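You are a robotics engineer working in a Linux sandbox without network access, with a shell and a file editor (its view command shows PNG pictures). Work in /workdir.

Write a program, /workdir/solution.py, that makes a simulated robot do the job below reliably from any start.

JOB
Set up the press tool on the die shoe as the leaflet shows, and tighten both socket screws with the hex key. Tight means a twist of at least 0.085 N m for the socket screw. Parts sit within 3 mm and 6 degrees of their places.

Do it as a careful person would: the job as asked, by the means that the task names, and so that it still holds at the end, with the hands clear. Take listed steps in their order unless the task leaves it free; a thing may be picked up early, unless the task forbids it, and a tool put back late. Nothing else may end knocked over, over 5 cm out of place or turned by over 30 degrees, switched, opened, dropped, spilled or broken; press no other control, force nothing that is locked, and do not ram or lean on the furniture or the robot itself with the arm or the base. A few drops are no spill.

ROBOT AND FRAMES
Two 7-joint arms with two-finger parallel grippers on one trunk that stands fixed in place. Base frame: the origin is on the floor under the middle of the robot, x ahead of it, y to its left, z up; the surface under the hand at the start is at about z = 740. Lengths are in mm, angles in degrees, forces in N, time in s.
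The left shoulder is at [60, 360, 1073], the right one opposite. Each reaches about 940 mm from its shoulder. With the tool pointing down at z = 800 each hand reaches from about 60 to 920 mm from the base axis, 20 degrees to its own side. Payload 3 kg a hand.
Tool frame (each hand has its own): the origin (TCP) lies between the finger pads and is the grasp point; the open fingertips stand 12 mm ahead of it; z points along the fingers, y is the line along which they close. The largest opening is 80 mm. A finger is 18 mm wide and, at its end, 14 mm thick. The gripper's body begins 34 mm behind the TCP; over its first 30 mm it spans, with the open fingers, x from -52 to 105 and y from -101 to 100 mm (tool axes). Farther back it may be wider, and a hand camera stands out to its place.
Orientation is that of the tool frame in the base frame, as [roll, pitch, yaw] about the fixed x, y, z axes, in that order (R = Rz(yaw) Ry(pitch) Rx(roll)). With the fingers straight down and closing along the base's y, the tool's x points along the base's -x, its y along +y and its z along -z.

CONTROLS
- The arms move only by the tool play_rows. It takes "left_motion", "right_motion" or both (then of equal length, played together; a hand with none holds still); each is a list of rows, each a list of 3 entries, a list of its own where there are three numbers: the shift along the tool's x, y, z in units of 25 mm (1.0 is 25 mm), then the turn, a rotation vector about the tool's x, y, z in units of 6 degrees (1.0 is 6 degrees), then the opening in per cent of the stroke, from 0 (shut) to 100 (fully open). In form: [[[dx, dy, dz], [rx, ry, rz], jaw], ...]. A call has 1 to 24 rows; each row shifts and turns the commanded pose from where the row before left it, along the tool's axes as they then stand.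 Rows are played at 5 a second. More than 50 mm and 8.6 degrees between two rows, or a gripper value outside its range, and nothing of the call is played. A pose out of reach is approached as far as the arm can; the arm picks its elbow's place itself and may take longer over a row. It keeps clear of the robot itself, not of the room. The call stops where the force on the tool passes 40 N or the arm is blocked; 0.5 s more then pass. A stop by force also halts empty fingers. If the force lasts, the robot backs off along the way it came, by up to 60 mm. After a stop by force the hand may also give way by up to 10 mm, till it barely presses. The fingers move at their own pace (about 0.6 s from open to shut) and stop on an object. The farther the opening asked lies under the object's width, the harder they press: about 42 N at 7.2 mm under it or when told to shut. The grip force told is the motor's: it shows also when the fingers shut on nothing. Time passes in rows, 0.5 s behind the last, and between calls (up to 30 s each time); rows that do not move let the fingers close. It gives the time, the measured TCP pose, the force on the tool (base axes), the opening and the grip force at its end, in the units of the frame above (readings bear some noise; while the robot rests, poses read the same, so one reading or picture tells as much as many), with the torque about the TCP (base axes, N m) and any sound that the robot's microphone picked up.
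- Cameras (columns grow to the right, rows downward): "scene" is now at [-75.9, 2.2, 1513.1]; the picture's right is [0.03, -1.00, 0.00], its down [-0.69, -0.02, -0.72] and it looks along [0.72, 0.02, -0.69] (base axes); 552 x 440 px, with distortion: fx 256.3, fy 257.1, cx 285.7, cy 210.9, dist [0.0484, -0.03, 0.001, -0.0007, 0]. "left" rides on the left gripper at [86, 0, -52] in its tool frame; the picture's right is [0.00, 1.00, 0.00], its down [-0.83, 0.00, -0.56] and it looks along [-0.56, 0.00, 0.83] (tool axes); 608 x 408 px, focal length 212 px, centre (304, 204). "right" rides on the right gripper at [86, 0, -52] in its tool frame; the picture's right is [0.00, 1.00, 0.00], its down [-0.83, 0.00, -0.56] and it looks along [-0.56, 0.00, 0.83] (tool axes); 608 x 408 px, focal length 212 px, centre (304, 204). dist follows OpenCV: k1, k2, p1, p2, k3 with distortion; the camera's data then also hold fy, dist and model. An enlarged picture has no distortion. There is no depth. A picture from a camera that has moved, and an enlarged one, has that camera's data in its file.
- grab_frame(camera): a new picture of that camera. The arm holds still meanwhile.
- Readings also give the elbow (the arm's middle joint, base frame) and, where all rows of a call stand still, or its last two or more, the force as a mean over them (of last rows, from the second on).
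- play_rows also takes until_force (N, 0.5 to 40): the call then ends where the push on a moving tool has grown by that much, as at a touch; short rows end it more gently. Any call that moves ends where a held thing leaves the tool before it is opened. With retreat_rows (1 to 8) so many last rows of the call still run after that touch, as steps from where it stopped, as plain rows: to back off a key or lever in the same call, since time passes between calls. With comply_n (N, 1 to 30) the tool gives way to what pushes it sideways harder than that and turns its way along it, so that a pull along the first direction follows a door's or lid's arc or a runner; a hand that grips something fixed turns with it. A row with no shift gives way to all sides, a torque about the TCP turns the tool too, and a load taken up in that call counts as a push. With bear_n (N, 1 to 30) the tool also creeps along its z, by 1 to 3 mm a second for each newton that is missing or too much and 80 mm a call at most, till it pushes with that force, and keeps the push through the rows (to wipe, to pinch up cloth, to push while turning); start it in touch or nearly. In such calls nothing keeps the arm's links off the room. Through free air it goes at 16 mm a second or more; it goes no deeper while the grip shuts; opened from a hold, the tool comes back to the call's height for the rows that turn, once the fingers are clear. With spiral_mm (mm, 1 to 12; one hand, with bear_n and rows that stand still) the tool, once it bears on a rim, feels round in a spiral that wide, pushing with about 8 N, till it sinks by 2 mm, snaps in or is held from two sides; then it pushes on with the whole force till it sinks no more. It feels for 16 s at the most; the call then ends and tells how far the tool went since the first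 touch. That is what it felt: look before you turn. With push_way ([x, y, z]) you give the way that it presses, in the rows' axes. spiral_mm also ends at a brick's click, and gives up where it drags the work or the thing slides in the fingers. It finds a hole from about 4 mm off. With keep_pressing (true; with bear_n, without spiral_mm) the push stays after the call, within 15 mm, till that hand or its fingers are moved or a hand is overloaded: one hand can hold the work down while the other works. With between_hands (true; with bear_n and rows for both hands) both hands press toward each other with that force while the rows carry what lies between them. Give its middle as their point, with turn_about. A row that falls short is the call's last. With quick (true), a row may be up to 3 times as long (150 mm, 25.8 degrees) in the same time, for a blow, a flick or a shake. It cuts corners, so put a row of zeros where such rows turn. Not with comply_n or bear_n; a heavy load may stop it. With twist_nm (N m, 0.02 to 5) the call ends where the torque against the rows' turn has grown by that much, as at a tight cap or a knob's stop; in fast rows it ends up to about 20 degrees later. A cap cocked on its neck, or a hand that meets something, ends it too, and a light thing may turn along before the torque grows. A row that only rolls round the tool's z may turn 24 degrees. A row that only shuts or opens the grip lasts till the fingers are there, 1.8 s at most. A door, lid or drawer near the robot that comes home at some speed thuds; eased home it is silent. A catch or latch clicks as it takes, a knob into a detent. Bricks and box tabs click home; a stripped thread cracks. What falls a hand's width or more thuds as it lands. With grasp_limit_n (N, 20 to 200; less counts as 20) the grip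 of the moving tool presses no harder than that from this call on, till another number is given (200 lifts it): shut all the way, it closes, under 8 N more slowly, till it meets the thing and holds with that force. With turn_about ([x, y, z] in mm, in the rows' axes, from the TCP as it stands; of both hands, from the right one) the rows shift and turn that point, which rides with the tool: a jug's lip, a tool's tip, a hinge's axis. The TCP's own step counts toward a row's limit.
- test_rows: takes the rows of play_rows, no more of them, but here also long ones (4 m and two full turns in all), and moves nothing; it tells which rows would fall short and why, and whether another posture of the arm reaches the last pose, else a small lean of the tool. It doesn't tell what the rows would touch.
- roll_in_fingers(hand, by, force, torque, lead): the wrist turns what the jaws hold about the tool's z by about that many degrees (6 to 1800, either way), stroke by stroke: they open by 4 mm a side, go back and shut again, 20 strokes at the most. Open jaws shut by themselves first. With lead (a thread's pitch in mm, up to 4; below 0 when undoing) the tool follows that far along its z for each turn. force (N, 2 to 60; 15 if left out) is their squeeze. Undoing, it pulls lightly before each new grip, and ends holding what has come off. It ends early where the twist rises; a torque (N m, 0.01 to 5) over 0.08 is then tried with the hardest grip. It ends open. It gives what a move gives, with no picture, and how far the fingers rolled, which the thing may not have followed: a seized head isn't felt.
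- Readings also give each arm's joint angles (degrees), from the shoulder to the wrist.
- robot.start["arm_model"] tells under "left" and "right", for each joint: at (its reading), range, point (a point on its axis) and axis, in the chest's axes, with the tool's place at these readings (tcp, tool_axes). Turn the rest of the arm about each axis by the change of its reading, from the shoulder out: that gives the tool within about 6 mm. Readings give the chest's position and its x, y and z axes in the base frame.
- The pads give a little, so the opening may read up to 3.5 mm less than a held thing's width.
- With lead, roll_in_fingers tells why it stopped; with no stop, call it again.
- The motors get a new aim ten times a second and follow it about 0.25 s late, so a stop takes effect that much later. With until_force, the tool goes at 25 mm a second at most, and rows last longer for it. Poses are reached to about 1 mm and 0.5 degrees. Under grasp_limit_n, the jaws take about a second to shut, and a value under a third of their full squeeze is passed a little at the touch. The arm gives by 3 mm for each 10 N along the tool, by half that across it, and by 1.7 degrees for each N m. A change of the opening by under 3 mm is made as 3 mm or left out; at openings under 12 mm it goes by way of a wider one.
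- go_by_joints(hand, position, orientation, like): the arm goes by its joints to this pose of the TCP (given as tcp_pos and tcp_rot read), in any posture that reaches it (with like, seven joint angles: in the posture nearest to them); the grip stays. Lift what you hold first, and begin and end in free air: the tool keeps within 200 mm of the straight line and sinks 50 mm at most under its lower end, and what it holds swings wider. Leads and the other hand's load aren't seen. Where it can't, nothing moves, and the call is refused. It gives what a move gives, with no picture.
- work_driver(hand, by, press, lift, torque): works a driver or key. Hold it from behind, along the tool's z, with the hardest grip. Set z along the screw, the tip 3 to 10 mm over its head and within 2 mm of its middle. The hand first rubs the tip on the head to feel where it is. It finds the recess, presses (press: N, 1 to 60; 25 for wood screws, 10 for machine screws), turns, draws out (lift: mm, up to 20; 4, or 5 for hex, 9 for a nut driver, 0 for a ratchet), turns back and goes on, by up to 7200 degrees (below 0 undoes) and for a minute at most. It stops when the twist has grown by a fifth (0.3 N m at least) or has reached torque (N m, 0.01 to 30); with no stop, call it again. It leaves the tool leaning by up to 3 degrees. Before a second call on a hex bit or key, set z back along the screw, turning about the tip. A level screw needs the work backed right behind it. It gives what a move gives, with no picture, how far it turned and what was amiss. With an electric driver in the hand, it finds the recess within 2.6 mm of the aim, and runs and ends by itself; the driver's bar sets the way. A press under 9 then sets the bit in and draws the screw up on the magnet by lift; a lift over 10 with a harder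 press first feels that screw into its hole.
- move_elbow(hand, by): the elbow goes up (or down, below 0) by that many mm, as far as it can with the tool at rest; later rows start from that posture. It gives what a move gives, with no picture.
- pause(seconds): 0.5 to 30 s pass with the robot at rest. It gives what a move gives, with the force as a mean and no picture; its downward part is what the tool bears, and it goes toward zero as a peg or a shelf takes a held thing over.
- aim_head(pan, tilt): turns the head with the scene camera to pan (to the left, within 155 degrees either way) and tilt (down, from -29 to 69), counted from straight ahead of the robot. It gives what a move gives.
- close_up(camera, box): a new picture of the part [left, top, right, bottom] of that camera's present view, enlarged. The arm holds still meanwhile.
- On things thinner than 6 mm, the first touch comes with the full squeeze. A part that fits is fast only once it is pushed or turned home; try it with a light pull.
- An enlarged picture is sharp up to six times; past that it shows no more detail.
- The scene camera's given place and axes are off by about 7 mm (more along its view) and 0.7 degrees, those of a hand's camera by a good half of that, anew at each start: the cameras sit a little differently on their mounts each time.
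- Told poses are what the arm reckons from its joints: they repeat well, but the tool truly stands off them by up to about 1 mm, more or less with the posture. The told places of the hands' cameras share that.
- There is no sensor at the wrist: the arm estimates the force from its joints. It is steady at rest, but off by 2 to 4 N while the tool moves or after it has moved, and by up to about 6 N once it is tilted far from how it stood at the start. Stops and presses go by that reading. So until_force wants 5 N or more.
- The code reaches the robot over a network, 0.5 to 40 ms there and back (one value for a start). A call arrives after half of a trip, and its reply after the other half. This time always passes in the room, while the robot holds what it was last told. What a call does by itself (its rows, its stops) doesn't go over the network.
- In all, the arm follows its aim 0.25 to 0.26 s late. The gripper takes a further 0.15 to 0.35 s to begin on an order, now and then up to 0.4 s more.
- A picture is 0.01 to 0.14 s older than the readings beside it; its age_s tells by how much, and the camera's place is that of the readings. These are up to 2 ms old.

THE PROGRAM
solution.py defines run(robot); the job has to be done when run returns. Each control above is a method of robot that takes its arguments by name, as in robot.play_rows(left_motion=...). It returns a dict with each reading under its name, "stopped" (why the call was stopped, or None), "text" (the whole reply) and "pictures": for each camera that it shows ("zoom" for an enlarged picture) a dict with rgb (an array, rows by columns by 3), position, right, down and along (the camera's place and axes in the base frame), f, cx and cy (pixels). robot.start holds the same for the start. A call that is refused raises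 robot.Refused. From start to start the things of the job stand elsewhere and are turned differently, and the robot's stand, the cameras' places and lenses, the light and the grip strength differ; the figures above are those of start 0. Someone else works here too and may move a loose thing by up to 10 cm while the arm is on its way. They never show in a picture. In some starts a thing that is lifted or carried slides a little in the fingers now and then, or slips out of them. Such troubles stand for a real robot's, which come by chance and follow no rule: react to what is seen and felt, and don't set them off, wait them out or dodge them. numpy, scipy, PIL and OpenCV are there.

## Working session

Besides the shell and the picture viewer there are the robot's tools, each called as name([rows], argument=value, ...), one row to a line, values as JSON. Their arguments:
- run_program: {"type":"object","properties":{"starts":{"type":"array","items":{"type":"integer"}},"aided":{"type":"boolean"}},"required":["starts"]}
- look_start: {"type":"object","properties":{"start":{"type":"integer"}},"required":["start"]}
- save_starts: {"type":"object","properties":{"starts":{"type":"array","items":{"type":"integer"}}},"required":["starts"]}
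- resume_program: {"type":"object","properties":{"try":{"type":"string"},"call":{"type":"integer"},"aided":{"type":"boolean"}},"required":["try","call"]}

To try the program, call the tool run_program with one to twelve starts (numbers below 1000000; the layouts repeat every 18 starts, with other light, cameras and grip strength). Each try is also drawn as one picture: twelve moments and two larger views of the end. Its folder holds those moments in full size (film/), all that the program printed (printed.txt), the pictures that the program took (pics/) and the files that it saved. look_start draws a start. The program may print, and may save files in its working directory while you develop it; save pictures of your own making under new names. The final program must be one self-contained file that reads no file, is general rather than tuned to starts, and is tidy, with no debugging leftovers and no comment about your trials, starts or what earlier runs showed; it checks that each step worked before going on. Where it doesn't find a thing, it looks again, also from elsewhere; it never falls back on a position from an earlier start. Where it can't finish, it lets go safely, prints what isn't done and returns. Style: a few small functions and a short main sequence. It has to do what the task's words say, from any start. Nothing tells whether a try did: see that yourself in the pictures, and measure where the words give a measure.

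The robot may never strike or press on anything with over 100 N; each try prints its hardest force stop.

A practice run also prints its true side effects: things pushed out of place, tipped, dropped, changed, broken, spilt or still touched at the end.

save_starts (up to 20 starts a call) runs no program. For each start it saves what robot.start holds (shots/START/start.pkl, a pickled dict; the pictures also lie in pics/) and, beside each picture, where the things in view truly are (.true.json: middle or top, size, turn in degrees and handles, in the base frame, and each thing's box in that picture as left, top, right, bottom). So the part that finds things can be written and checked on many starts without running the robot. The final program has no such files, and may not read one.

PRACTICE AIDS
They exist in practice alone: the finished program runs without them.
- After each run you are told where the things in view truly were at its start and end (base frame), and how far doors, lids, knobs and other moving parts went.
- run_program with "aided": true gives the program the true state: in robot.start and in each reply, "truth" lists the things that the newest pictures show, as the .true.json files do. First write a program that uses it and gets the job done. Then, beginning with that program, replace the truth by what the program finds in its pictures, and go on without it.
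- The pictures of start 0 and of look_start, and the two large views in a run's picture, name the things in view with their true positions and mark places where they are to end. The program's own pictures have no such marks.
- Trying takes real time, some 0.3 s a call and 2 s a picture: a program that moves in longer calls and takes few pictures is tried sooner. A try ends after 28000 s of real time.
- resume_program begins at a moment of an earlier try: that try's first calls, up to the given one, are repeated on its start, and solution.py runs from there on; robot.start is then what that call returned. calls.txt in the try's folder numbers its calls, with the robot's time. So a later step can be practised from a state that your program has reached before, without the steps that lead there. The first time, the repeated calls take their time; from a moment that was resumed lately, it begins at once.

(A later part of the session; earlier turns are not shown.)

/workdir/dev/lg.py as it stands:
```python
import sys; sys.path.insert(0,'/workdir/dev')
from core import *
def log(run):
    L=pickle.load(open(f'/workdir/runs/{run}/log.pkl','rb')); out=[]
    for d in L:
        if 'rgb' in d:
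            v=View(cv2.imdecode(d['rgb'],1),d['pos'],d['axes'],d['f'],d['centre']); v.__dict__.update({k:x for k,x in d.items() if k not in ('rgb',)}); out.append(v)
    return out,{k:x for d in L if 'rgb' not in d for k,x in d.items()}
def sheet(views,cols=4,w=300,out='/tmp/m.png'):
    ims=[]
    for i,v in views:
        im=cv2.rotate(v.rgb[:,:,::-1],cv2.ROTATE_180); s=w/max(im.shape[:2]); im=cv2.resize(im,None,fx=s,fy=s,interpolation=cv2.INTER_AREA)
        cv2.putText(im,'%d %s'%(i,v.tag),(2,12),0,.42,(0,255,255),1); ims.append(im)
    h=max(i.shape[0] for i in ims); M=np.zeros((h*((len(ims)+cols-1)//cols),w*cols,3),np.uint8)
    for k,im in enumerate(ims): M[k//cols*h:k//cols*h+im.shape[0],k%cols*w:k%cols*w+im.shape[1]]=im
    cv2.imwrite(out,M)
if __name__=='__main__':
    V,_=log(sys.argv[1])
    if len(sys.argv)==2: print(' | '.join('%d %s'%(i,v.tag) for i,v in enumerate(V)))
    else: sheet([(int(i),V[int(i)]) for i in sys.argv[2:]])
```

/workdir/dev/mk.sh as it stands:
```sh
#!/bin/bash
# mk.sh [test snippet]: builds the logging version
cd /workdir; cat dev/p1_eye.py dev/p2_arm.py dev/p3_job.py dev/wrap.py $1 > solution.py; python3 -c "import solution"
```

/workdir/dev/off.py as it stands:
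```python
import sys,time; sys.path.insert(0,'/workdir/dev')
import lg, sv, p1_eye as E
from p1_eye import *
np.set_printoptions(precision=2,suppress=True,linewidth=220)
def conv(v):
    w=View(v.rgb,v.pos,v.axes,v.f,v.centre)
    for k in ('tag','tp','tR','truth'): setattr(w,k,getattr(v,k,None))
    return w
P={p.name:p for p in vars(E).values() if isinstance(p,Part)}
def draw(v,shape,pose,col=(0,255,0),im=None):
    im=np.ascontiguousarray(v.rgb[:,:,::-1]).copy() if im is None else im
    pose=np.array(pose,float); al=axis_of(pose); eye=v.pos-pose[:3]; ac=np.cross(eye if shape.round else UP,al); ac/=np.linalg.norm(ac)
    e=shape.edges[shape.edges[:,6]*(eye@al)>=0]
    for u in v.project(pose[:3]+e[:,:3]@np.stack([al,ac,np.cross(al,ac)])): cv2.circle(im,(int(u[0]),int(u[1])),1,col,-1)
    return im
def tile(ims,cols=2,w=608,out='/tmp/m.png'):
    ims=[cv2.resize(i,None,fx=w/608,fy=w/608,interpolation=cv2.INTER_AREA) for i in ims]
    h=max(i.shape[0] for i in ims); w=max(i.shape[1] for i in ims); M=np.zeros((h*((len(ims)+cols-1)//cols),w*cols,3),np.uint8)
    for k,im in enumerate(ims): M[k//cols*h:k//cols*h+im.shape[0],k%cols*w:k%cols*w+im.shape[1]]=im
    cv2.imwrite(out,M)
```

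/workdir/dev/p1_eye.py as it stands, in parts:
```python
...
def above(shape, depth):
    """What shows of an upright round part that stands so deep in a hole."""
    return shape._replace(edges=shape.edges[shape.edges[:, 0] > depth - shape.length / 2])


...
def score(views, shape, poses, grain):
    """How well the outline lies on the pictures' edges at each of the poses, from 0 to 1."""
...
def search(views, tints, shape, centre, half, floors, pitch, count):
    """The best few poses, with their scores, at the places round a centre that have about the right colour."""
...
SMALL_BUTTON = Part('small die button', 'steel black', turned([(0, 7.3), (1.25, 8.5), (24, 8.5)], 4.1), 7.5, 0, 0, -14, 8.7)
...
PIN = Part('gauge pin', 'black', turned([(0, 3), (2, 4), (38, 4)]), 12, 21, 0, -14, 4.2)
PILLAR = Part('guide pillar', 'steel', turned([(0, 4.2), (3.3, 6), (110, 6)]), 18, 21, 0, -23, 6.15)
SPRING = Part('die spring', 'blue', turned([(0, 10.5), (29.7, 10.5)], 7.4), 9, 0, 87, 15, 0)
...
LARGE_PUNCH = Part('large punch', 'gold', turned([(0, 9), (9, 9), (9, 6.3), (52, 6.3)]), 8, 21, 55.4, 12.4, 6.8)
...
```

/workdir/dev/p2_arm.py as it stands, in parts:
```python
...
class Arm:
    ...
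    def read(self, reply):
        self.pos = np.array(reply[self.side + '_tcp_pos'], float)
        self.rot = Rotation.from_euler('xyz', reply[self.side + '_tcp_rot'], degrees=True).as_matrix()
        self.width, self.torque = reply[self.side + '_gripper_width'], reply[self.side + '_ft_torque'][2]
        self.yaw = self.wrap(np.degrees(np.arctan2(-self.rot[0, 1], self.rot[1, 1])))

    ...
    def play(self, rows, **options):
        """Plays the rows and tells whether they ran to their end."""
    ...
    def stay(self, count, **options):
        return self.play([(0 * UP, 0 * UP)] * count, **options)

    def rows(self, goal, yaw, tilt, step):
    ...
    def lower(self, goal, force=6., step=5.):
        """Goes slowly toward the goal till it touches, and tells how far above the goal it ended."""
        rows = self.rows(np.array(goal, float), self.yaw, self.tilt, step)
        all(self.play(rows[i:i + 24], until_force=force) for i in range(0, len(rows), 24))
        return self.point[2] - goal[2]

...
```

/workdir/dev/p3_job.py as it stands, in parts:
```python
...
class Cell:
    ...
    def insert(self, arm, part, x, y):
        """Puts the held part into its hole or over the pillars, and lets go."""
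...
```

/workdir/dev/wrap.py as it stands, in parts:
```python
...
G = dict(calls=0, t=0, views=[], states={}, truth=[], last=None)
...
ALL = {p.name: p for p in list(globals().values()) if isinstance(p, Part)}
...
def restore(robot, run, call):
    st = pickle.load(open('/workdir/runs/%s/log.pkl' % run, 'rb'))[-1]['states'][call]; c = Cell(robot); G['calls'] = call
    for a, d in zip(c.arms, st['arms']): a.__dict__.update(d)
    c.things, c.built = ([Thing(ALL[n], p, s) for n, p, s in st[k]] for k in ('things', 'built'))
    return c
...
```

```bash
cd /workdir; cut -c1-220 runs/024_start1/log.txt | head -150
```

```text
   3 shoe [689.1   21.86 768.    90.28   0.  ] 0.5100790695105185
   16 cal left [  6.02  -2.43  -8.12   0.2   -0.04  -0.03 687.55  19.92 768.    89.68] 0.09995220695843766
   30 cal right [  3.78  -1.91  -0.44  -0.47  -0.05   0.64 687.93  20.13 768.    89.62] 0.09282474504091948
== 30 t 49.8 ('small die button', 0, 26)
   40 survey [ 648.37 -214.61  791.  ] [('small die button', [659.0, -207.0, 779.0, 0.0, 90.0], 0.5), ('small die button', [520.0, -240.0, 780.0, 0.0, 90.0], 0.47)] 16
   44 inspect [ 659.3  -207.12  778.84    0.     90.  ] [('small die button', [659.2, -207.2, 777.7, 0.0, 90.0], 0.62)]
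   44 grasp right [ 659.18 -207.21  794.22] 45 31.0 11.079355238245483
   53 TRUE in hand small die button [-0.2  0.1 16.7] 0 w 15.7
   53 slide [ 0.29 -1.3   0.77] 0.48 [ 0.29 -0.95  0.55] 0.48
   53 hole [ 0.07 -0.61  0.  ] 0.88
   55 in [ 0.4  -0.28 -1.48] 12.515921052222552
   56 STOP stopped in row 4 (right hand): it sank and bears again, or is held from two sides; the commanded pose is now the measured one ['stopped in row 4 (right hand): it sank and bears again, or is held from two sides
   56 spiral [ 0.5  -0.59 -8.27]
   58 bear [ 0.5  -0.54 -8.48] 5.5207702993546945
   65 placed [-0.62 -0.56  6.46  0.    0.  ] 0.42
   69 press [ 0.31  0.13 -6.06]
   75 placed [-0.03 -0.3   0.08  0.    0.  ] 0.51
== 75 t 134.6 ('small die button', 0, -26)
   80 inspect [ 520.21 -240.02  779.95    0.     90.  ] [('small die button', [519.6, -241.1, 778.0, 0.0, 90.0], 0.51)]
   80 grasp right [ 519.58 -241.14  794.47] 90 31.0 29.118211126505685
   89 TRUE in hand small die button [-0.4 -0.1 16.5] 0 w 16.0
   89 slide [ 0.21 -0.9   0.12] 0.49 [ 0.2  -0.69 -0.03] 0.48
   89 hole [ 0.2  -0.61  0.  ] 0.87
   91 in [ 0.79  0.07 -3.43] 10.57421090189689
   92 bear [ 0.64  0.46 -5.33] 8.674685474522676
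   99 placed [-0.17 -0.16  9.3   0.    0.  ] 0.67
   103 press [ 1.01 -0.57 -8.9 ]
   109 placed [ 0.88 -0.02 -0.2   0.    0.  ] 0.48
== 109 t 183.2 ('large die button', 0, 0)
   113 inspect [ 702.82 -201.25  779.49    0.     90.  ] [('large die button', [702.8, -200.5, 778.0, 0.0, 90.0], 0.45)]
   113 grasp right [ 702.8  -200.55  794.47] 325 36 11.357377647346354
   123 TRUE in hand large die button [-0.1 -0.3 16.9] 0 w 20.4
   123 slide [ 0.22 -0.55  0.06] 0.49 [ 0.23 -0.64  0.12] 0.49
   123 hole [ 0.09 -0.36  0.  ] 0.54
   125 in [ 0.57 -0.28 -5.83] 8.171848163206619
   126 bear [ 0.48 -0.03 -7.13] 6.87252048901837
   133 placed [-0.52 -0.26  7.52  0.    0.  ] 0.56
   137 STOP stopped in row 5 (right hand): the force on the tool passed its limit at 40 N (the readings are from after the stop); the commanded pose is now the me 
   137 press [ 0.99 -0.08 -7.12]
   143 placed [-0.17 -0.29  0.57  0.    0.  ] 0.72
== 143 t 229.9 ('gauge pin', 40, 45)
   147 inspect [ 688.59 -258.07  765.35    0.     90.  ] [('gauge pin', [687.3, -258.2, 764.8, 0.0, 90.0], 0.33), ('socket screw', [688.8, -258.0, 765.0, 0.0, 90.0], 0.46)]
   151 inspect [ 533.11 -311.62  765.77    0.     90.  ] [('gauge pin', [533.1, -313.1, 763.6, 0.0, 90.0], 0.53), ('socket screw', [532.2, -313.0, 765.4, 0.0, 90.0], 0.21)]
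   151 grasp right [ 533.1  -313.09  782.59] 90 22 18.635375362654713
   161 TRUE in hand gauge pin [-0.7 -0.  18.9] 1 w 6.7
   161 slide [ 0.23  2.82 -1.64] 0.40 [ 0.22  2.81 -1.64] 0.40
   161 hole [-0.16  0.11  0.  ] 0.85
   163 in [  0.27   0.23 -14.  ] -0.004609081912349211
   164 bear [  0.4    0.26 -14.  ] -0.0034635770256272735
   171 placed [-0.14 -0.15  0.2   0.    0.  ] 0.45
== 171 t 266.7 ('gauge pin', 40, -45)
   175 inspect [ 610.61 -312.13  765.4     0.     90.  ] [('gauge pin', [611.0, -313.1, 763.1, 0.0, 90.0], 0.53), ('socket screw', [612.0, -313.3, 766.2, 0.0, 90.0], 0.22)]
   175 grasp right [ 611.04 -313.06  782.08] 90 22 10.359516139479812
   185 TRUE in hand gauge pin [ 0.4  0.3 18.2] 1 w 6.7
   185 slide [ 0.22  2.44 -1.06] 0.39 [ 0.2   3.21 -1.83] 0.39
   185 hole [ 0.6  -0.18  0.  ] 0.84
   187 in [  0.5   -0.   -14.82] -0.8155850145462864
   188 bear [  0.77   0.06 -14.82] -0.8152939843733975
   195 placed [-0.47 -0.25  1.19  0.    0.  ] 0.42
== 195 t 298.6 ('guide pillar', 0, 58)
   200 inspect [ 766.32 -258.49  801.32    0.     90.  ] [('guide pillar', [767.2, -258.3, 799.3, 0.0, 90.0], 0.52)]
   200 grasp right [ 767.16 -258.27  848.34] 90 26 25.6654532189998
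   210 TRUE in hand guide pillar [-1.2  0.4 48.1] 1 w 11.2
   210 slide [ 0.33 -0.57  0.96] 0.30 [ -0.17  -0.78 -12.79] 0.29
   210 hole [-0.39  0.41  0.  ] 0.68
   212 in [ -0.3    0.57 -24.06] -1.0572616442534581
   213 bear [  0.55   0.73 -24.06] -1.0561479636803597
   220 placed [-0.47 -0.3   0.33  0.    0.  ] 0.25
   228 survey [687.93  78.13 791.  ] [('guide pillar', [767.0, -204.0, 801.0, 0.0, 90.0], 0.41), ('guide pillar', [688.0, 78.0, 801.0, 0.0, 90.0], 0.52), ('guide pillar', [598.0, 224.0, 772.0, 89.0, 0.0], 0.37), ('guide 
   234 inspect [597.68 223.75 771.77  89.5    0.  ] [('guide pillar', [595.5, 219.6, 772.7, 89.7, 0.3], 0.27), ('guide pillar', [595.5, 221.5, 772.7, 269.7, 0.3], 0.27)]
   238 inspect [821.04 202.26 746.26  80.45   0.  ] [('guide pillar', [821.2, 202.9, 745.1, 80.4, -0.4], 0.28), ('guide pillar', [821.3, 203.3, 745.0, 260.3, 0.8], 0.28)]
   238 grasp left [821.28 203.34 751.71] 260.32317238637705 26 -15.0
   241 STOP stopped in row 4 (left hand): the force on the tool passed its limit at 48 N (the readings are from after the stop); the commanded pose is now the mea 
guide pillar: the left arm did not get to [821. 203. 771.]; looking again
   248 placed [-1.23 -0.31  1.16  0.    0.  ] 0.32
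== 248 t 412.4 ('guide pillar', 0, -58)
   255 inspect [806.85 119.01 746.4   80.31   0.  ] [('guide pillar', [804.8, 119.4, 745.8, 77.3, -3.0], 0.02), ('guide pillar', [804.0, 116.8, 746.6, 256.9, 4.6], 0.02)]
   261 inspect [687.92  77.93 801.09   0.    90.  ] [('guide pillar', [687.2, 77.9, 800.3, 0.0, 90.0], 0.4)]
   261 grasp left [687.16  77.87 849.33] 270 26 -6.0
   270 TRUE in hand guide pillar [ 0.2  0.1 49.5] 0 w 11.2
   270 slide [-0.43 -1.66 -0.97] 0.30 [ -0.23  -1.1  -19.52] 0.21
   270 hole [0.38 0.06 0.  ] 0.71
   272 in [  1.03   0.55 -22.67] 0.3336427916175353
   273 bear [  1.4   -1.19 -22.76] 0.24159067121581757
   280 placed [ 0.68 -0.31  0.22  0.    0.  ] 0.29
== 280 t 459.9 ('stripper plate', 0, 0)
   288 survey [651.52 260.38 791.  ] [('stripper plate', [652.0, 260.0, 763.0, 90.0, 0.0], 0.7)] 20
   292 inspect [652.39 260.19 763.15  89.7    0.  ] [('stripper plate', [652.7, 260.6, 765.1, 89.8, -0.3], 0.62)]
   292 grasp left [652.7  265.56 772.61] 269.8032397671835 58 -8.3
   301 in [  0.2    0.06 -76.2 ] 0.7978681512433923
   302 bear [  0.3    0.05 -76.19] 0.8062981528306636
   309 placed [-0.37 -0.69  0.39 -0.26 -0.57] 0.45
== 309 t 515.9 ('die spring', 0, 58)
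   315 inspect [ 650.86 -281.28  782.11    0.     90.  ] [('die spring', [651.6, -282.1, 780.0, 0.0, 90.0], 0.55)]
   315 grasp right [ 651.55 -282.1   797.88] 25 35.0 9.523842211165402
die spring: the fingers did not get the die spring; looking again
   326 placed [ 2.33  2.7  -4.78  0.    0.  ] 0.07
   334 survey [ 652.2 -281.8  791. ] [('die spring', [669.0, -235.0, 782.0, 0.0, 90.0], 0.68), ('die spring', [544.0, -190.0, 782.0, 0.0, 90.0], 0.6), ('die spring', [478.0, -331.0, 794.0, 130.0, 0.0], 0.3), ('die spring
   338 inspect [ 478.3  -330.56  794.28  129.95    0.  ] [('die spring', [476.2, -332.4, 796.1, 127.2, -4.9], 0.03), ('die spring', [475.5, -332.1, 794.3, 306.8, 2.5], 0.03)]
   342 inspect [ 668.92 -234.6   782.25    0.     90.  ] [('die spring', [669.0, -234.8, 779.9, 0.0, 90.0], 0.56)]
   342 grasp right [ 669.04 -234.8   797.77] 90 35.0 9.901873937381586
   351 TRUE in hand die spring [-0.8 -0.2 16.5] 0 w 20.2
   351 slide [0.16 0.13 1.32] 0.40 [0.16 0.17 1.29] 0.40
   353 in [ -0.17  -0.03 -64.03] 7.972989595031436
   359 placed [ 0.58  0.16 -1.26  0.    0.  ] 0.49
== 359 t 588.5 ('die spring', 0, -58)
   363 inspect [ 543.82 -190.39  782.15    0.     90.  ] [('die spring', [542.5, -191.2, 779.3, 0.0, 90.0], 0.54)]
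   363 grasp right [ 542.54 -191.16  797.12] 90 35.0 18.020468195200074
   371 TRUE in hand die spring [-0.7  0.2 16.6] 0 w 20.7
   371 slide [0.34 1.44 1.73] 0.34 [0.33 1.22 1.88] 0.34
   373 in [  0.09  -0.16 -64.18] 7.822734700307251
   379 placed [ 0.69 -0.52 -0.74  0.    0.  ] 0.32
== 379 t 615.8 ('punch plate', 0, 0)
   390 survey [651.52 260.38 791.  ] [('punch plate', [567.0, 260.0, 766.0, 90.0, 0.0], 0.75), ('punch plate', [738.0, 259.0, 763.0, 270.0, 0.0], 0.43)] 19
   394 inspect [567.11 260.41 765.98  89.69   0.  ] [('punch plate', [567.3, 260.1, 766.7, 89.7, -0.1], 0.77)]
   394 grasp left [567.31 265.12 771.69] 269.7147099833446 58 45.589805993395004
   403 in [ -0.24  -0.21 -42.  ] -0.3964334412323751
   404 bear [ -0.36  -0.13 -42.19] -0.5873975981525064
   411 placed [-0.34 -0.5  -0.77  0.01 -0.17] 0.54
== 411 t 676.8 ('small punch', 0, 26)
   418 inspect [ 611.88 -149.    773.35    0.     90.  ] [('small punch', [611.1, -148.4, 770.3, 0.0, 90.0], 0.44)]
   418 grasp right [ 611.1  -148.43  800.32] 90 27.0 31.91489465370296
   427 TRUE in hand small punch [-0.9  0.7 29.6] 1 w 11.8
   427 slide [-0.13  2.76 -1.17] 0.43 [-0.13  2.76 -1.15] 0.43
   427 hole [-1.27 -0.79  0.  ] 0.81
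   429 in [-1.9  -0.83 -1.27] 41.725948532064194
   430 STOP stopped in row 4 (right hand): it sank and bears again, or is held from two sides; the commanded pose is now the measured one ['stops so far: 2, the hardest at 48 N\nstopped in row 4 (right hand): it sank and
   430 spiral [ -1.59   0.28 -42.07]
   432 bear [ -1.3    0.77 -42.18] 0.8238841045199479
   439 placed [-1.53  1.27  1.99  0.    0.  ] 0.46
   443 press [ 0.43  0.39 -2.29]
   449 placed [-1.08  0.24 -0.78  0.    0.  ] 0.54
== 449 t 736.9 ('small punch', 0, -26)
   453 inspect [ 611.54 -203.13  772.41    0.     90.  ] [('small punch', [611.0, -203.1, 770.3, 0.0, 90.0], 0.43)]
   453 grasp right [ 611.   -203.12  800.29] 90 27.0 32.722384255821
   463 TRUE in hand small punch [-0.4  0.4 30.2] 0 w 11.8
   463 slide [-0.05  2.45 -1.39] 0.51 [-0.04  2.44 -1.4 ] 0.51
   463 hole [0.03 0.23 0.  ] 0.78
   465 in [ -0.55   0.07 -44.01] -1.0080309934678553
   466 bear [ -0.35   0.17 -44.01] -1.0079441650857461
   473 placed [-0.85 -0.08 -0.74  0.    0.  ] 0.55
== 473 t 769.6 ('large punch', 0, 0)
   477 inspect [ 611.1  -257.55  771.57    0.     90.  ] [('large punch', [611.1, -258.5, 770.6, 0.0, 90.0], 0.41)]
   477 grasp right [ 611.07 -258.46  800.58] 90 32 29.837773646129243
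   486 TRUE in hand large punch [ 0.2 -0.1 29.9] 0 w 16.8
   486 slide [-0.17  1.49 -1.29] 0.49 [-0.16  1.47 -1.26] 0.49
   486 hole [-0.48  0.12  0.  ] 0.80
   488 in [-0.03 -0.73 -0.92] 42.08318286510439
   489 STOP None ['stops so far: 2, the hardest at 48 N']
   489 spiral [ 1.17 -2.83 -2.82]
```

```bash
cd /workdir; tail -n +151 runs/024_start1/log.txt | cut -c1-260 ; grep -n "spiral\|STOP" runs/024_start1/log.txt | head -3 | cut -c200-900; python3 dev/lg.py 024_start1 | tr '|' '\n' | awk '$2>=486 || $2==220 || $2==248' | tr '\n' '|'
```

```text
   491 bear [ 1.06 -3.03 -2.92] 40.0842979539583
   498 placed [-1.28 -2.67  2.41  0.    0.  ] 0.14
   506 survey [687.93  20.13 791.  ] [('large punch', [853.0, 114.0, 780.0, 72.0, 0.0], 0.31), ('large punch', [869.0, 94.0, 778.0, 60.0, 0.0], 0.27), ('large punch', [691.0, 73.0, 750.0, 86.0, 0.0], 0.24), ('large punch', [724.0, 40.0, 832.0, 90.0, 0.0], 0.21
   511 inspect [853.27 113.66 780.19  72.12   0.  ] [('large punch', [849.2, 113.5, 782.9, 73.2, -2.9], 0.19), ('large punch', [850.0, 114.3, 782.8, 248.9, 5.7], 0.12)]
   516 inspect [868.53  93.94 778.17  60.41   0.  ] [('large punch', [867.3, 94.1, 775.7, 67.0, -12.4], 0.24), ('large punch', [863.7, 94.0, 777.5, 245.5, 3.5], 0.14)]
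   520 inspect [691.06  73.48 750.28  85.59   0.  ] [('large punch', [693.0, 71.3, 750.7, 88.5, -3.1], 0.12), ('large punch', [693.3, 72.7, 749.4, 267.9, 5.2], 0.12)]
   525 inspect [723.75  40.35 831.87  90.15   0.  ] [('large punch', [721.5, 38.7, 836.4, 91.6, -1.9], 0.13), ('large punch', [721.5, 42.4, 829.7, 269.3, 6.0], 0.13)]
   536 survey [ 648.37 -214.61  791.  ] [] 7
   545 survey [ 648.37 -214.61  791.  ] [('large punch', [779.0, -312.0, 830.0, -0.0, 0.0], 0.3), ('large punch', [715.0, -70.0, 832.0, 90.0, 0.0], 0.2)] 9
   550 inspect [ 779.31 -311.86  830.45   -0.49    0.  ] [('large punch', [783.1, -312.0, 833.3, -3.3, -5.9], 0.22), ('large punch', [783.2, -314.6, 827.5, 176.3, 6.7], 0.18)]
   554 inspect [714.77 -69.5  832.33  89.57   0.  ] [('large punch', [718.6, -68.5, 833.8, 88.9, -1.2], 0.17), ('large punch', [718.4, -70.7, 834.1, 269.4, 0.6], 0.16)]
   563 survey [649.93  20.39 791.  ] [('large punch', [701.0, 64.0, 752.0, 89.0, 0.0], 0.25), ('large punch', [674.0, 12.0, 798.0, 0.0, 90.0], 0.2), ('large punch', [660.0, 56.0, 777.0, 89.0, 0.0], 0.19), ('large punch', [817.0, 63.0, 827.0, 73.0, 0.0], 0.18),
   569 inspect [700.51  64.19 751.93  89.21   0.  ] [('large punch', [696.5, 67.5, 750.5, 85.4, -2.9], 0.08), ('large punch', [695.2, 65.4, 750.9, 268.4, 3.3], 0.07)]
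   574 inspect [674.11  12.38 797.85   0.    90.  ] [('large punch', [674.2, 7.5, 798.6, 0.0, 90.0], 0.07)]
   579 inspect [659.56  56.33 777.35  89.07   0.  ] [('large punch', [659.8, 56.1, 775.7, 89.4, -1.2], 0.19), ('large punch', [659.8, 57.2, 775.8, 269.4, 0.9], 0.19)]
   583 inspect [816.92  62.66 826.84  72.64   0.  ] [('large punch', [822.0, 65.8, 824.3, 73.1, -1.3], 0.16), ('large punch', [820.3, 58.6, 823.5, 252.1, 3.4], 0.14)]
   591 inspect [701.06  -6.03 824.3   92.36   0.  ] [('large punch', [703.3, -6.7, 820.9, 89.4, 1.2], 0.22), ('large punch', [703.3, -3.1, 821.1, 269.3, -0.1], 0.17)]
   602 survey [651.52 260.38 791.  ] [] 5
   612 survey [ 506.94 -128.67  791.  ] [('large punch', [523.0, -112.0, 750.0, 174.0, 0.0], 0.4), ('large punch', [669.0, 12.0, 778.0, 89.0, 0.0], 0.29), ('large punch', [640.0, 4.0, 828.0, 89.0, 0.0], 0.24), ('large punch', [670.0, -18.0, 776.0, 87.0, 0.0], 
   616 inspect [ 522.67 -111.78  750.33  174.03    0.  ] [('large punch', [521.6, -111.3, 746.8, 172.8, 2.0], 0.37), ('large punch', [521.7, -112.1, 747.7, 348.9, -8.3], 0.2)]
   616 grasp right [ 521.57 -111.34  750.47] 172.79701842706152 32 38.440564958682614
   618 STOP stopped in row 5 (right hand): the force on the tool passed its limit at 105 N (the readings are from after the stop); the commanded pose is now the m 
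large punch: the fingers met something beside the large punch; looking again
   625 placed [ 2.23 -4.08 -0.61  0.    0.  ] 0.05
   633 survey [ 521.7 -110.5  791. ] [('large punch', [522.0, -112.0, 752.0, 173.0, 0.0], 0.39), ('large punch', [700.0, 25.0, 746.0, 88.0, 0.0], 0.33), ('large punch', [659.0, 31.0, 778.0, 90.0, 0.0], 0.32), ('large punch', [699.0, 4.0, 748.0, 89.0, 0.0], 0.2
   637 inspect [ 522.36 -112.17  751.64  173.      0.  ] [('large punch', [521.8, -111.4, 746.8, 173.2, 5.0], 0.4), ('large punch', [521.0, -111.8, 747.7, 349.0, -8.5], 0.21)]
   637 grasp right [ 521.81 -111.36  750.5 ] 173.22345315572386 32 37.895760574252996
   639 STOP stopped in row 5 (right hand): the force on the tool passed its limit at 59 N (the readings are from after the stop); the commanded pose is now the me 
large punch: the fingers met something beside the large punch; looking again
Not finished, the right arm did not get to [638.  50. 902.]. Not fitted: ['large punch', 'shank plate', 'socket screw', 'socket screw']; screws not tight.
END 652 1117.7
r is held from two sides; the commanded pose is now the measured one']


 52 220 placed | 62 248 placed | 120 486 sight | 121 496 placed | 122 498 placed | 123 500 survey | 124 502 survey | 125 504 survey | 126 506 survey | 127 509 inspect | 128 511 inspect | 129 514 inspect | 130 516 inspect | 131 518 inspect | 132 520 inspect | 133 523 inspect | 134 525 inspect | 135 530 survey | 136 532 survey | 137 534 survey | 138 536 survey | 139 539 survey | 140 541 survey | 141 543 survey | 142 545 survey | 143 548 inspect | 144 550 inspect | 145 552 inspect | 146 554 inspect | 147 557 survey | 148 559 survey | 149 561 survey | 150 563 survey | 151 567 inspect | 152 569 inspect | 153 572 inspect | 154 574 inspect | 155 577 inspect | 156 579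 inspect | 157 581 inspect | 158 583 inspect | 159 589 inspect | 160 591 inspect | 161 596 survey | 162 598 survey | 163 600 survey | 164 602 survey | 165 606 survey | 166 608 survey | 167 610 survey | 168 612 survey | 169 614 inspect | 170 616 inspect | 171 623 placed | 172 625 placed | 173 627 survey | 174 629 survey | 175 631 survey | 176 633 survey | 177 635 inspect | 178 637 inspect | 179 644 placed|
```

```bash
cd /workdir
sed -n '484,492p;615,620p' runs/024_start1/calls.txt | cut -c1-330; python3 dev/lg.py 024_start1 52 120 121 169 170 179 123 125
```

```text
484 785.7 s play_rows
485 786.9 s play_rows
486 786.9 s close_up
487 787.9 s play_rows
488 789.1 s play_rows
489 806.3 s play_rows
490 807.3 s play_rows
491 809.8 s play_rows
492 812.0 s play_rows
615 1056.7 s play_rows
616 1056.7 s close_up
617 1057.8 s play_rows
618 1059.4 s play_rows
619 1060.4 s play_rows
620 1061.9 s play_rows
```

View /tmp/m.png

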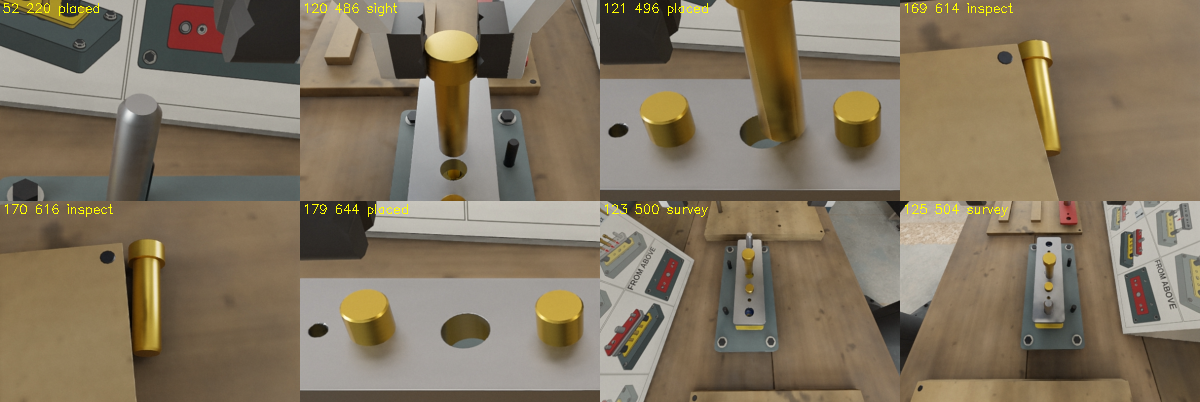

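```bash
cd /workdir; cat > /tmp/t.py <<'E'
def job(robot):
    c=restore(robot,'024_start1',473); R=c.right; R.read(robot.r.start) if 'right_tcp_pos' in robot.start else None
    R.jaw=60; R.stay(1); print(G['last']['text'])
    R.play(R.rows(np.array([638,50,902.]),0,0,35)); print(G['last']['text'])
E
dev/mk.sh /tmp/t.py; sed -i 's/^    print(..join(l for l in open(.log.txt.) if l\[0\] not in . =.), end=..)/    print("".join(l for l in open("log.txt") if l[0] not in " =")[:3000], end="")/' dev/wrap.py; tail -3 dev/wrap.py
```

```text
        except Exception: traceback.print_exc(file=f)
        finally: print('END', G['calls'], G['t']); pickle.dump(G['views'] + [dict(states=G['states'])], open('log.pkl', 'wb'))
    print(''.join(l for l in open('log.txt') if l[0] not in ' ='), end='')
```

resume_program(try="024_start1", call=643)

```text
start 1: the program ran to its end; ended at 1110 s after 2 calls; force stops 4, the hardest at 105 N; side effects: none; picture: runs/025_start1/film.png
truly, at the start (base frame, mm): large die button middle [703.0, -201.0, 778.0], turned -107.0 degrees; large punch middle [611.0, -258.0, 771.0], turned -90.0 degrees; small die button middle [659.0, -207.0, 778.0], turned 1.0 degrees; small punch middle [611.0, -148.0, 771.0], turned -90.0 degrees; small die button middle [520.0, -241.0, 778.0], turned -94.0 degrees; small punch middle [611.0, -203.0, 771.0], turned -90.0 degrees; guide pillar middle [767.0, -203.0, 800.0], turned -90.0 degrees; gauge pin middle [533.0, -313.0, 764.0], turned -90.0 degrees; die spring middle [543.0, -190.0, 781.0], turned -88.0 degrees; guide pillar middle [767.0, -258.0, 800.0], turned -90.0 degrees; gauge pin middle [611.0, -313.0, 764.0], turned -90.0 degrees; die spring middle [651.0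, -282.0, 781.0], turned 3.0 degrees; stripper plate middle [653.0, 260.0, 764.0], turned -90.0 degrees; punch plate middle [568.0, 260.0, 767.0], turned -90.0 degrees; shank plate middle [738.0, 260.0, 778.0], turned -90.0 degrees; socket screw middle [689.0, -258.0, 766.0], turned -90.0 degrees
truly, at the end (base frame, mm): large die button middle [688.0, 20.0, 766.0], turned 17.0 degrees; large punch middle [522.0, -111.0, 748.0], turned -80.0 degrees; small die button middle [688.0, 46.0, 766.0], turned 45.0 degrees; small punch middle [688.0, 47.0, 806.0], turned -83.0 degrees; small punch middle [687.0, -6.0, 806.0], turned -91.0 degrees; guide pillar middle [767.0, -203.0, 800.0], turned -90.0 degrees; die spring middle [688.0, -38.0, 798.0], turned -89.0 degrees; guide pillar middle [688.0, -38.0, 800.0], turned -90.0 degrees; die spring middle [689.0, 79.0, 798.0], turned 12.0 degrees; stripper plate middle [688.0, 20.0, 781.0], turned -90.0 degrees; punch plate middle [688.0, 21.0, 818.0], turned -90.0 degrees; shank plate middle [738.0, 260.0, 778.0], turned -90.0 degrees; socket screw middle [689.0, -258.0, 766.0], turned -90.0 degrees; socket screw middle [689.0, -313.0, 766.0], turned -90.0 degrees; spindle washer middle [538.0, 460.0, 763.0], turned -90.0 degrees; spindle bush middle [538.0, 530.0, 756.0], turned -90.0 degrees
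t: 1108.5
left_tcp_pos: [450.2, 479.8, 1029.9]
left_tcp_rot: [-179.9, 0.2, 135.1]
left_contact_force: [0.4, -0.2, -1.0]
left_mean force: [0.39, -0.19, -0.93]
left_ft_torque: [-0.02, 0.02, 0.27]
left_gripper_width: 80.1
left_grip_force: 0.1
left_joint angles: [-142.2, 34.8, 127.7, 146.0, -30.9, 60.9, -37.6]
left_elbow: [-9.9, 497.2, 1360.9]
right_tcp_pos: [637.9, -9.6, 902.9]
right_tcp_rot: [179.9, 0.0, -179.9]
right_contact_force: [0.6, -1.4, -0.7]
right_mean force: [0.57, -1.35, -0.71]
right_ft_torque: [0.04, 0.07, 0.02]
right_gripper_width: 60.5
right_grip_force: 0.0
right_joint angles: [163.7, -53.7, -118.8, 93.9, -51.4, 64.5, 58.9]
right_elbow: [347.0, -368.9, 1228.1]
right joints allow a turn about the tool's z of: [60.0, -270.0]
chest position: [-0.1, 0.1, 1073.0]
chest axes: [[1.0, 0.0, 0.0], [0.0, 1.0, 0.0], [0.0, 0.0, 1.0]]
head pan, tilt: [-1.8, 44.8]
stops so far: 4, the hardest at 105 N
t: 1109.6
left_tcp_pos: [450.4, 479.7, 1029.9]
left_tcp_rot: [-179.9, 0.2, 135.1]
left_contact_force: [0.2, 1.0, -1.1]
left_ft_torque: [-0.05, 0.02, 0.15]
left_gripper_width: 80.1
left_grip_force: 0.0
left_joint angles: [-142.2, 34.8, 127.7, 146.0, -30.9, 60.9, -37.6]
left_elbow: [-9.9, 497.2, 1360.9]
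right_tcp_pos: [637.9, 38.4, 900.9]
right_tcp_rot: [179.9, -0.2, -179.9]
right_contact_force: [0.6, -0.8, -0.7]
right_ft_torque: [-0.08, -0.12, 0.01]
right_gripper_width: 60.5
right_grip_force: 0.1
right_joint angles: [163.8, -83.6, -91.7, 84.2, -83.3, 89.0, 67.8]
right_elbow: [385.1, -369.1, 1105.9]
right hand out of reach, approached as far as the arm can: row 2 (row 2: joint 1 at its end (1 is at the shoulder); short by 12.0 mm and 0.0 degrees)
right joints allow a turn about the tool's z of: [50.0, -270.0]
chest position: [0.0, 0.1, 1073.0]
chest axes: [[1.0, -0.0001, -0.0001], [0.0001, 1.0, 0.0], [0.0001, 0.0, 1.0]]
head pan, tilt: [-1.8, 44.8]
stops so far: 4, the hardest at 105 N
END 475 1109.6
```

```bash
cd /workdir
cat > /tmp/e.py <<'E'
import sys; sys.path.insert(0,'/workdir/dev')
from off import *
import re,ast
L,I=lg.log('024_start1'); V=[conv(v) for v in L]; idx={v.tag:i for i,v in enumerate(V)}
def groups(views,sh,p,g):
    e=sh.edges; side=e[:,3]!=0
    return np.array([score(views,sh._replace(edges=e[m]),p[None],g)[0] for m in (side&(e[:,1]>0),side&(e[:,1]<0),~side&(e[:,0]>0),~side&(e[:,0]<0))])
for l in open('runs/024_start1/log.txt'):
    m=re.match(r'\s+(\d+) inspect \[.*?\] (\[.*)',l)
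    if not m: continue
    r=max(ast.literal_eval(m[2]),key=lambda x:x[2]); i=idx[m[1]+' inspect']; q=P[r[0]]
    if not q.shape.round or r[2]<.15: continue
    sh=above(q.shape,q.sunk) if r[1][4]>45 else q.shape
    print(m[1],r[0],'up' if r[1][4]>45 else 'LYING',r[2],groups(V[i-1:i+1],sh,np.array(r[1]),.3))
print('survey level')
for tag,q,c in (('612 survey',LARGE_PUNCH,[507,-129]),('633 survey',LARGE_PUNCH,[522,-110]),('228 survey',PILLAR,[688,78]),('334 survey',SPRING,[652,-282])):
    i=idx[tag]
    for p,s in search(V[i-3:i+1],q.tints,q.shape,c,[180,140],[740,767],0,4): print(tag,p.round(),'%.2f'%s,groups(V[i-3:i+1],q.shape,p,.5))
L,I=lg.log('020_start2'); V=[conv(v) for v in L[12:16]]
for q in SMALL_BUTTON,PIN:
    for p,s in search(V,q.tints,q.shape,I['S0']+[-38,-235,0],[175,135],[740,766.5],0,3): print(q.name,p.round(),'%.2f'%s,groups(V,q.shape,p,.5))
E
python3 /tmp/e.py 2>&1 | cut -c1-150
```

```text
Traceback (most recent call last):
  File "/tmp/e.py", line 14, in <module>
    print(m[1],r[0],'up' if r[1][4]>45 else 'LYING',r[2],groups(V[i-1:i+1],sh,np.array(r[1]),.3))
                                                         ~~~~~~^^^^^^^^^^^^^^^^^^^^^^^^^^^^^^^^^
  File "/tmp/e.py", line 7, in groups
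    return np.array([score(views,sh._replace(edges=e[m]),p[None],g)[0] for m in (side&(e[:,1]>0),side&(e[:,1]<0),~side&(e[:,0]>0),~side&(e[:,0]<0))])
                     ~~~~~^^^^^^^^^^^^^^^^^^^^^^^^^^^^^^^^^^^^^^^^^
  File "/workdir/dev/p1_eye.py", line 146, in score
    field = lookup(view.edges(shrink), (rays * view.f + view.centre) / shrink)
  File "/workdir/dev/p1_eye.py", line 127, in lookup
    return cv2.remap(image, (pixels - .5).astype(np.float32), None, cv2.INTER_LINEAR)
           ~~~~~~~~~^^^^^^^^^^^^^^^^^^^^^^^^^^^^^^^^^^^^^^^^^^^^^^^^^^^^^^^^^^^^^^^^^
cv2.error: OpenCV(4.12.0) /io/opencv/modules/imgproc/src/imgwarp.cpp:1703: error: (-215:Assertion failed) !_map1.empty() in function 'remap'
```

```bash
cd /workdir; sed -i 's/p\[None\],g)\[0\] for m in/p[None],g)[0] if m.any() else 9 for m in/; s/ or r\[2\]<.15: continue/ or r[2]<.15 or r[1][4]>45: continue/' /tmp/e.py; python3 /tmp/e.py 2>&1 | cut -c1-150
```

```text
234 guide pillar LYING 0.27 [ 0.66 -0.    0.    0.33]
238 guide pillar LYING 0.28 [ 0.02  0.89  0.04 -0.02]
511 large punch LYING 0.19 [0.38 0.26 0.06 0.02]
516 large punch LYING 0.24 [0.41 0.48 0.09 0.07]
550 large punch LYING 0.22 [0.54 0.19 0.17 0.01]
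554 large punch LYING 0.17 [0.65 0.01 0.01 0.02]
579 large punch LYING 0.19 [ 0.01  0.75 -0.02  0.02]
583 large punch LYING 0.16 [0.41 0.22 0.02 0.04]
591 large punch LYING 0.22 [0.02 0.76 0.04 0.08]
616 large punch LYING 0.37 [0.32 0.62 0.41 0.09]
637 large punch LYING 0.4 [0.34 0.6  0.45 0.15]
survey level
612 survey [ 523. -112.  750.  175.    0.] 0.36 [0.41 0.6  0.24 0.18]
612 survey [669.   3. 777.  89.   0.] 0.18 [ 0.56  0.32 -0.11 -0.18]
612 survey [666. -61. 781. 173.   0.] 0.18 [0.14 0.18 0.22 0.08]
612 survey [675. -30. 776. 270.   0.] 0.22 [ 0.21  0.67  0.09 -0.23]
633 survey [ 522. -112.  751.  173.    0.] 0.35 [0.3  0.65 0.26 0.14]
633 survey [699.  35. 747.  90.   0.] 0.23 [ 0.5   0.53 -0.04 -0.14]
633 survey [667. -61. 780. 173.   0.] 0.18 [0.14 0.2  0.23 0.01]
633 survey [659.  31. 778.  90.   0.] 0.21 [ 0.25  0.8  -0.13 -0.15]
228 survey [598. 220. 772. 269.   0.] 0.32 [0.26 0.63 0.15 0.05]
228 survey [801.   9. 749.  80.   0.] 0.32 [ 0.71  0.12 -0.01  0.53]
228 survey [835. 108. 772.  75.   0.] 0.23 [0.12 0.21 0.29 0.37]
228 survey [637.  17. 771.  89.   0.] 0.26 [ 0.13  0.75 -0.01 -0.08]
334 survey [ 674. -235.  779.    1.    0.] 0.24 [0.07 0.2  0.01 0.43]
334 survey [ 539. -189.  780.  348.    0.] 0.22 [0.2  0.23 0.26 0.09]
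334 survey [ 517. -181.  752.  161.    0.] 0.14 [0.17 0.14 0.29 0.09]
334 survey [ 469. -338.  779.  310.    0.] 0.18 [ 0.02 -0.07  0.03  0.6 ]
small die button [ 689. -209.  775.   88.    0.] 0.31 [0.34 0.48 0.3  0.25]
small die button [ 704. -230.  782.   84.    0.] 0.28 [0.12 0.22 0.37 0.17]
small die button [ 696. -165.  746.    0.    0.] 0.19 [0.01 0.08 0.3  0.13]
gauge pin [713. -86. 767. 180.   0.] 0.31 [ 0.18  0.77  0.2  -0.16]
gauge pin [751. -85. 767. 180.   0.] 0.23 [ 0.19  0.83 -0.14 -0.15]
gauge pin [ 530. -153.  773.   90.    0.] 0.24 [0.47 0.27 0.01 0.16]
```

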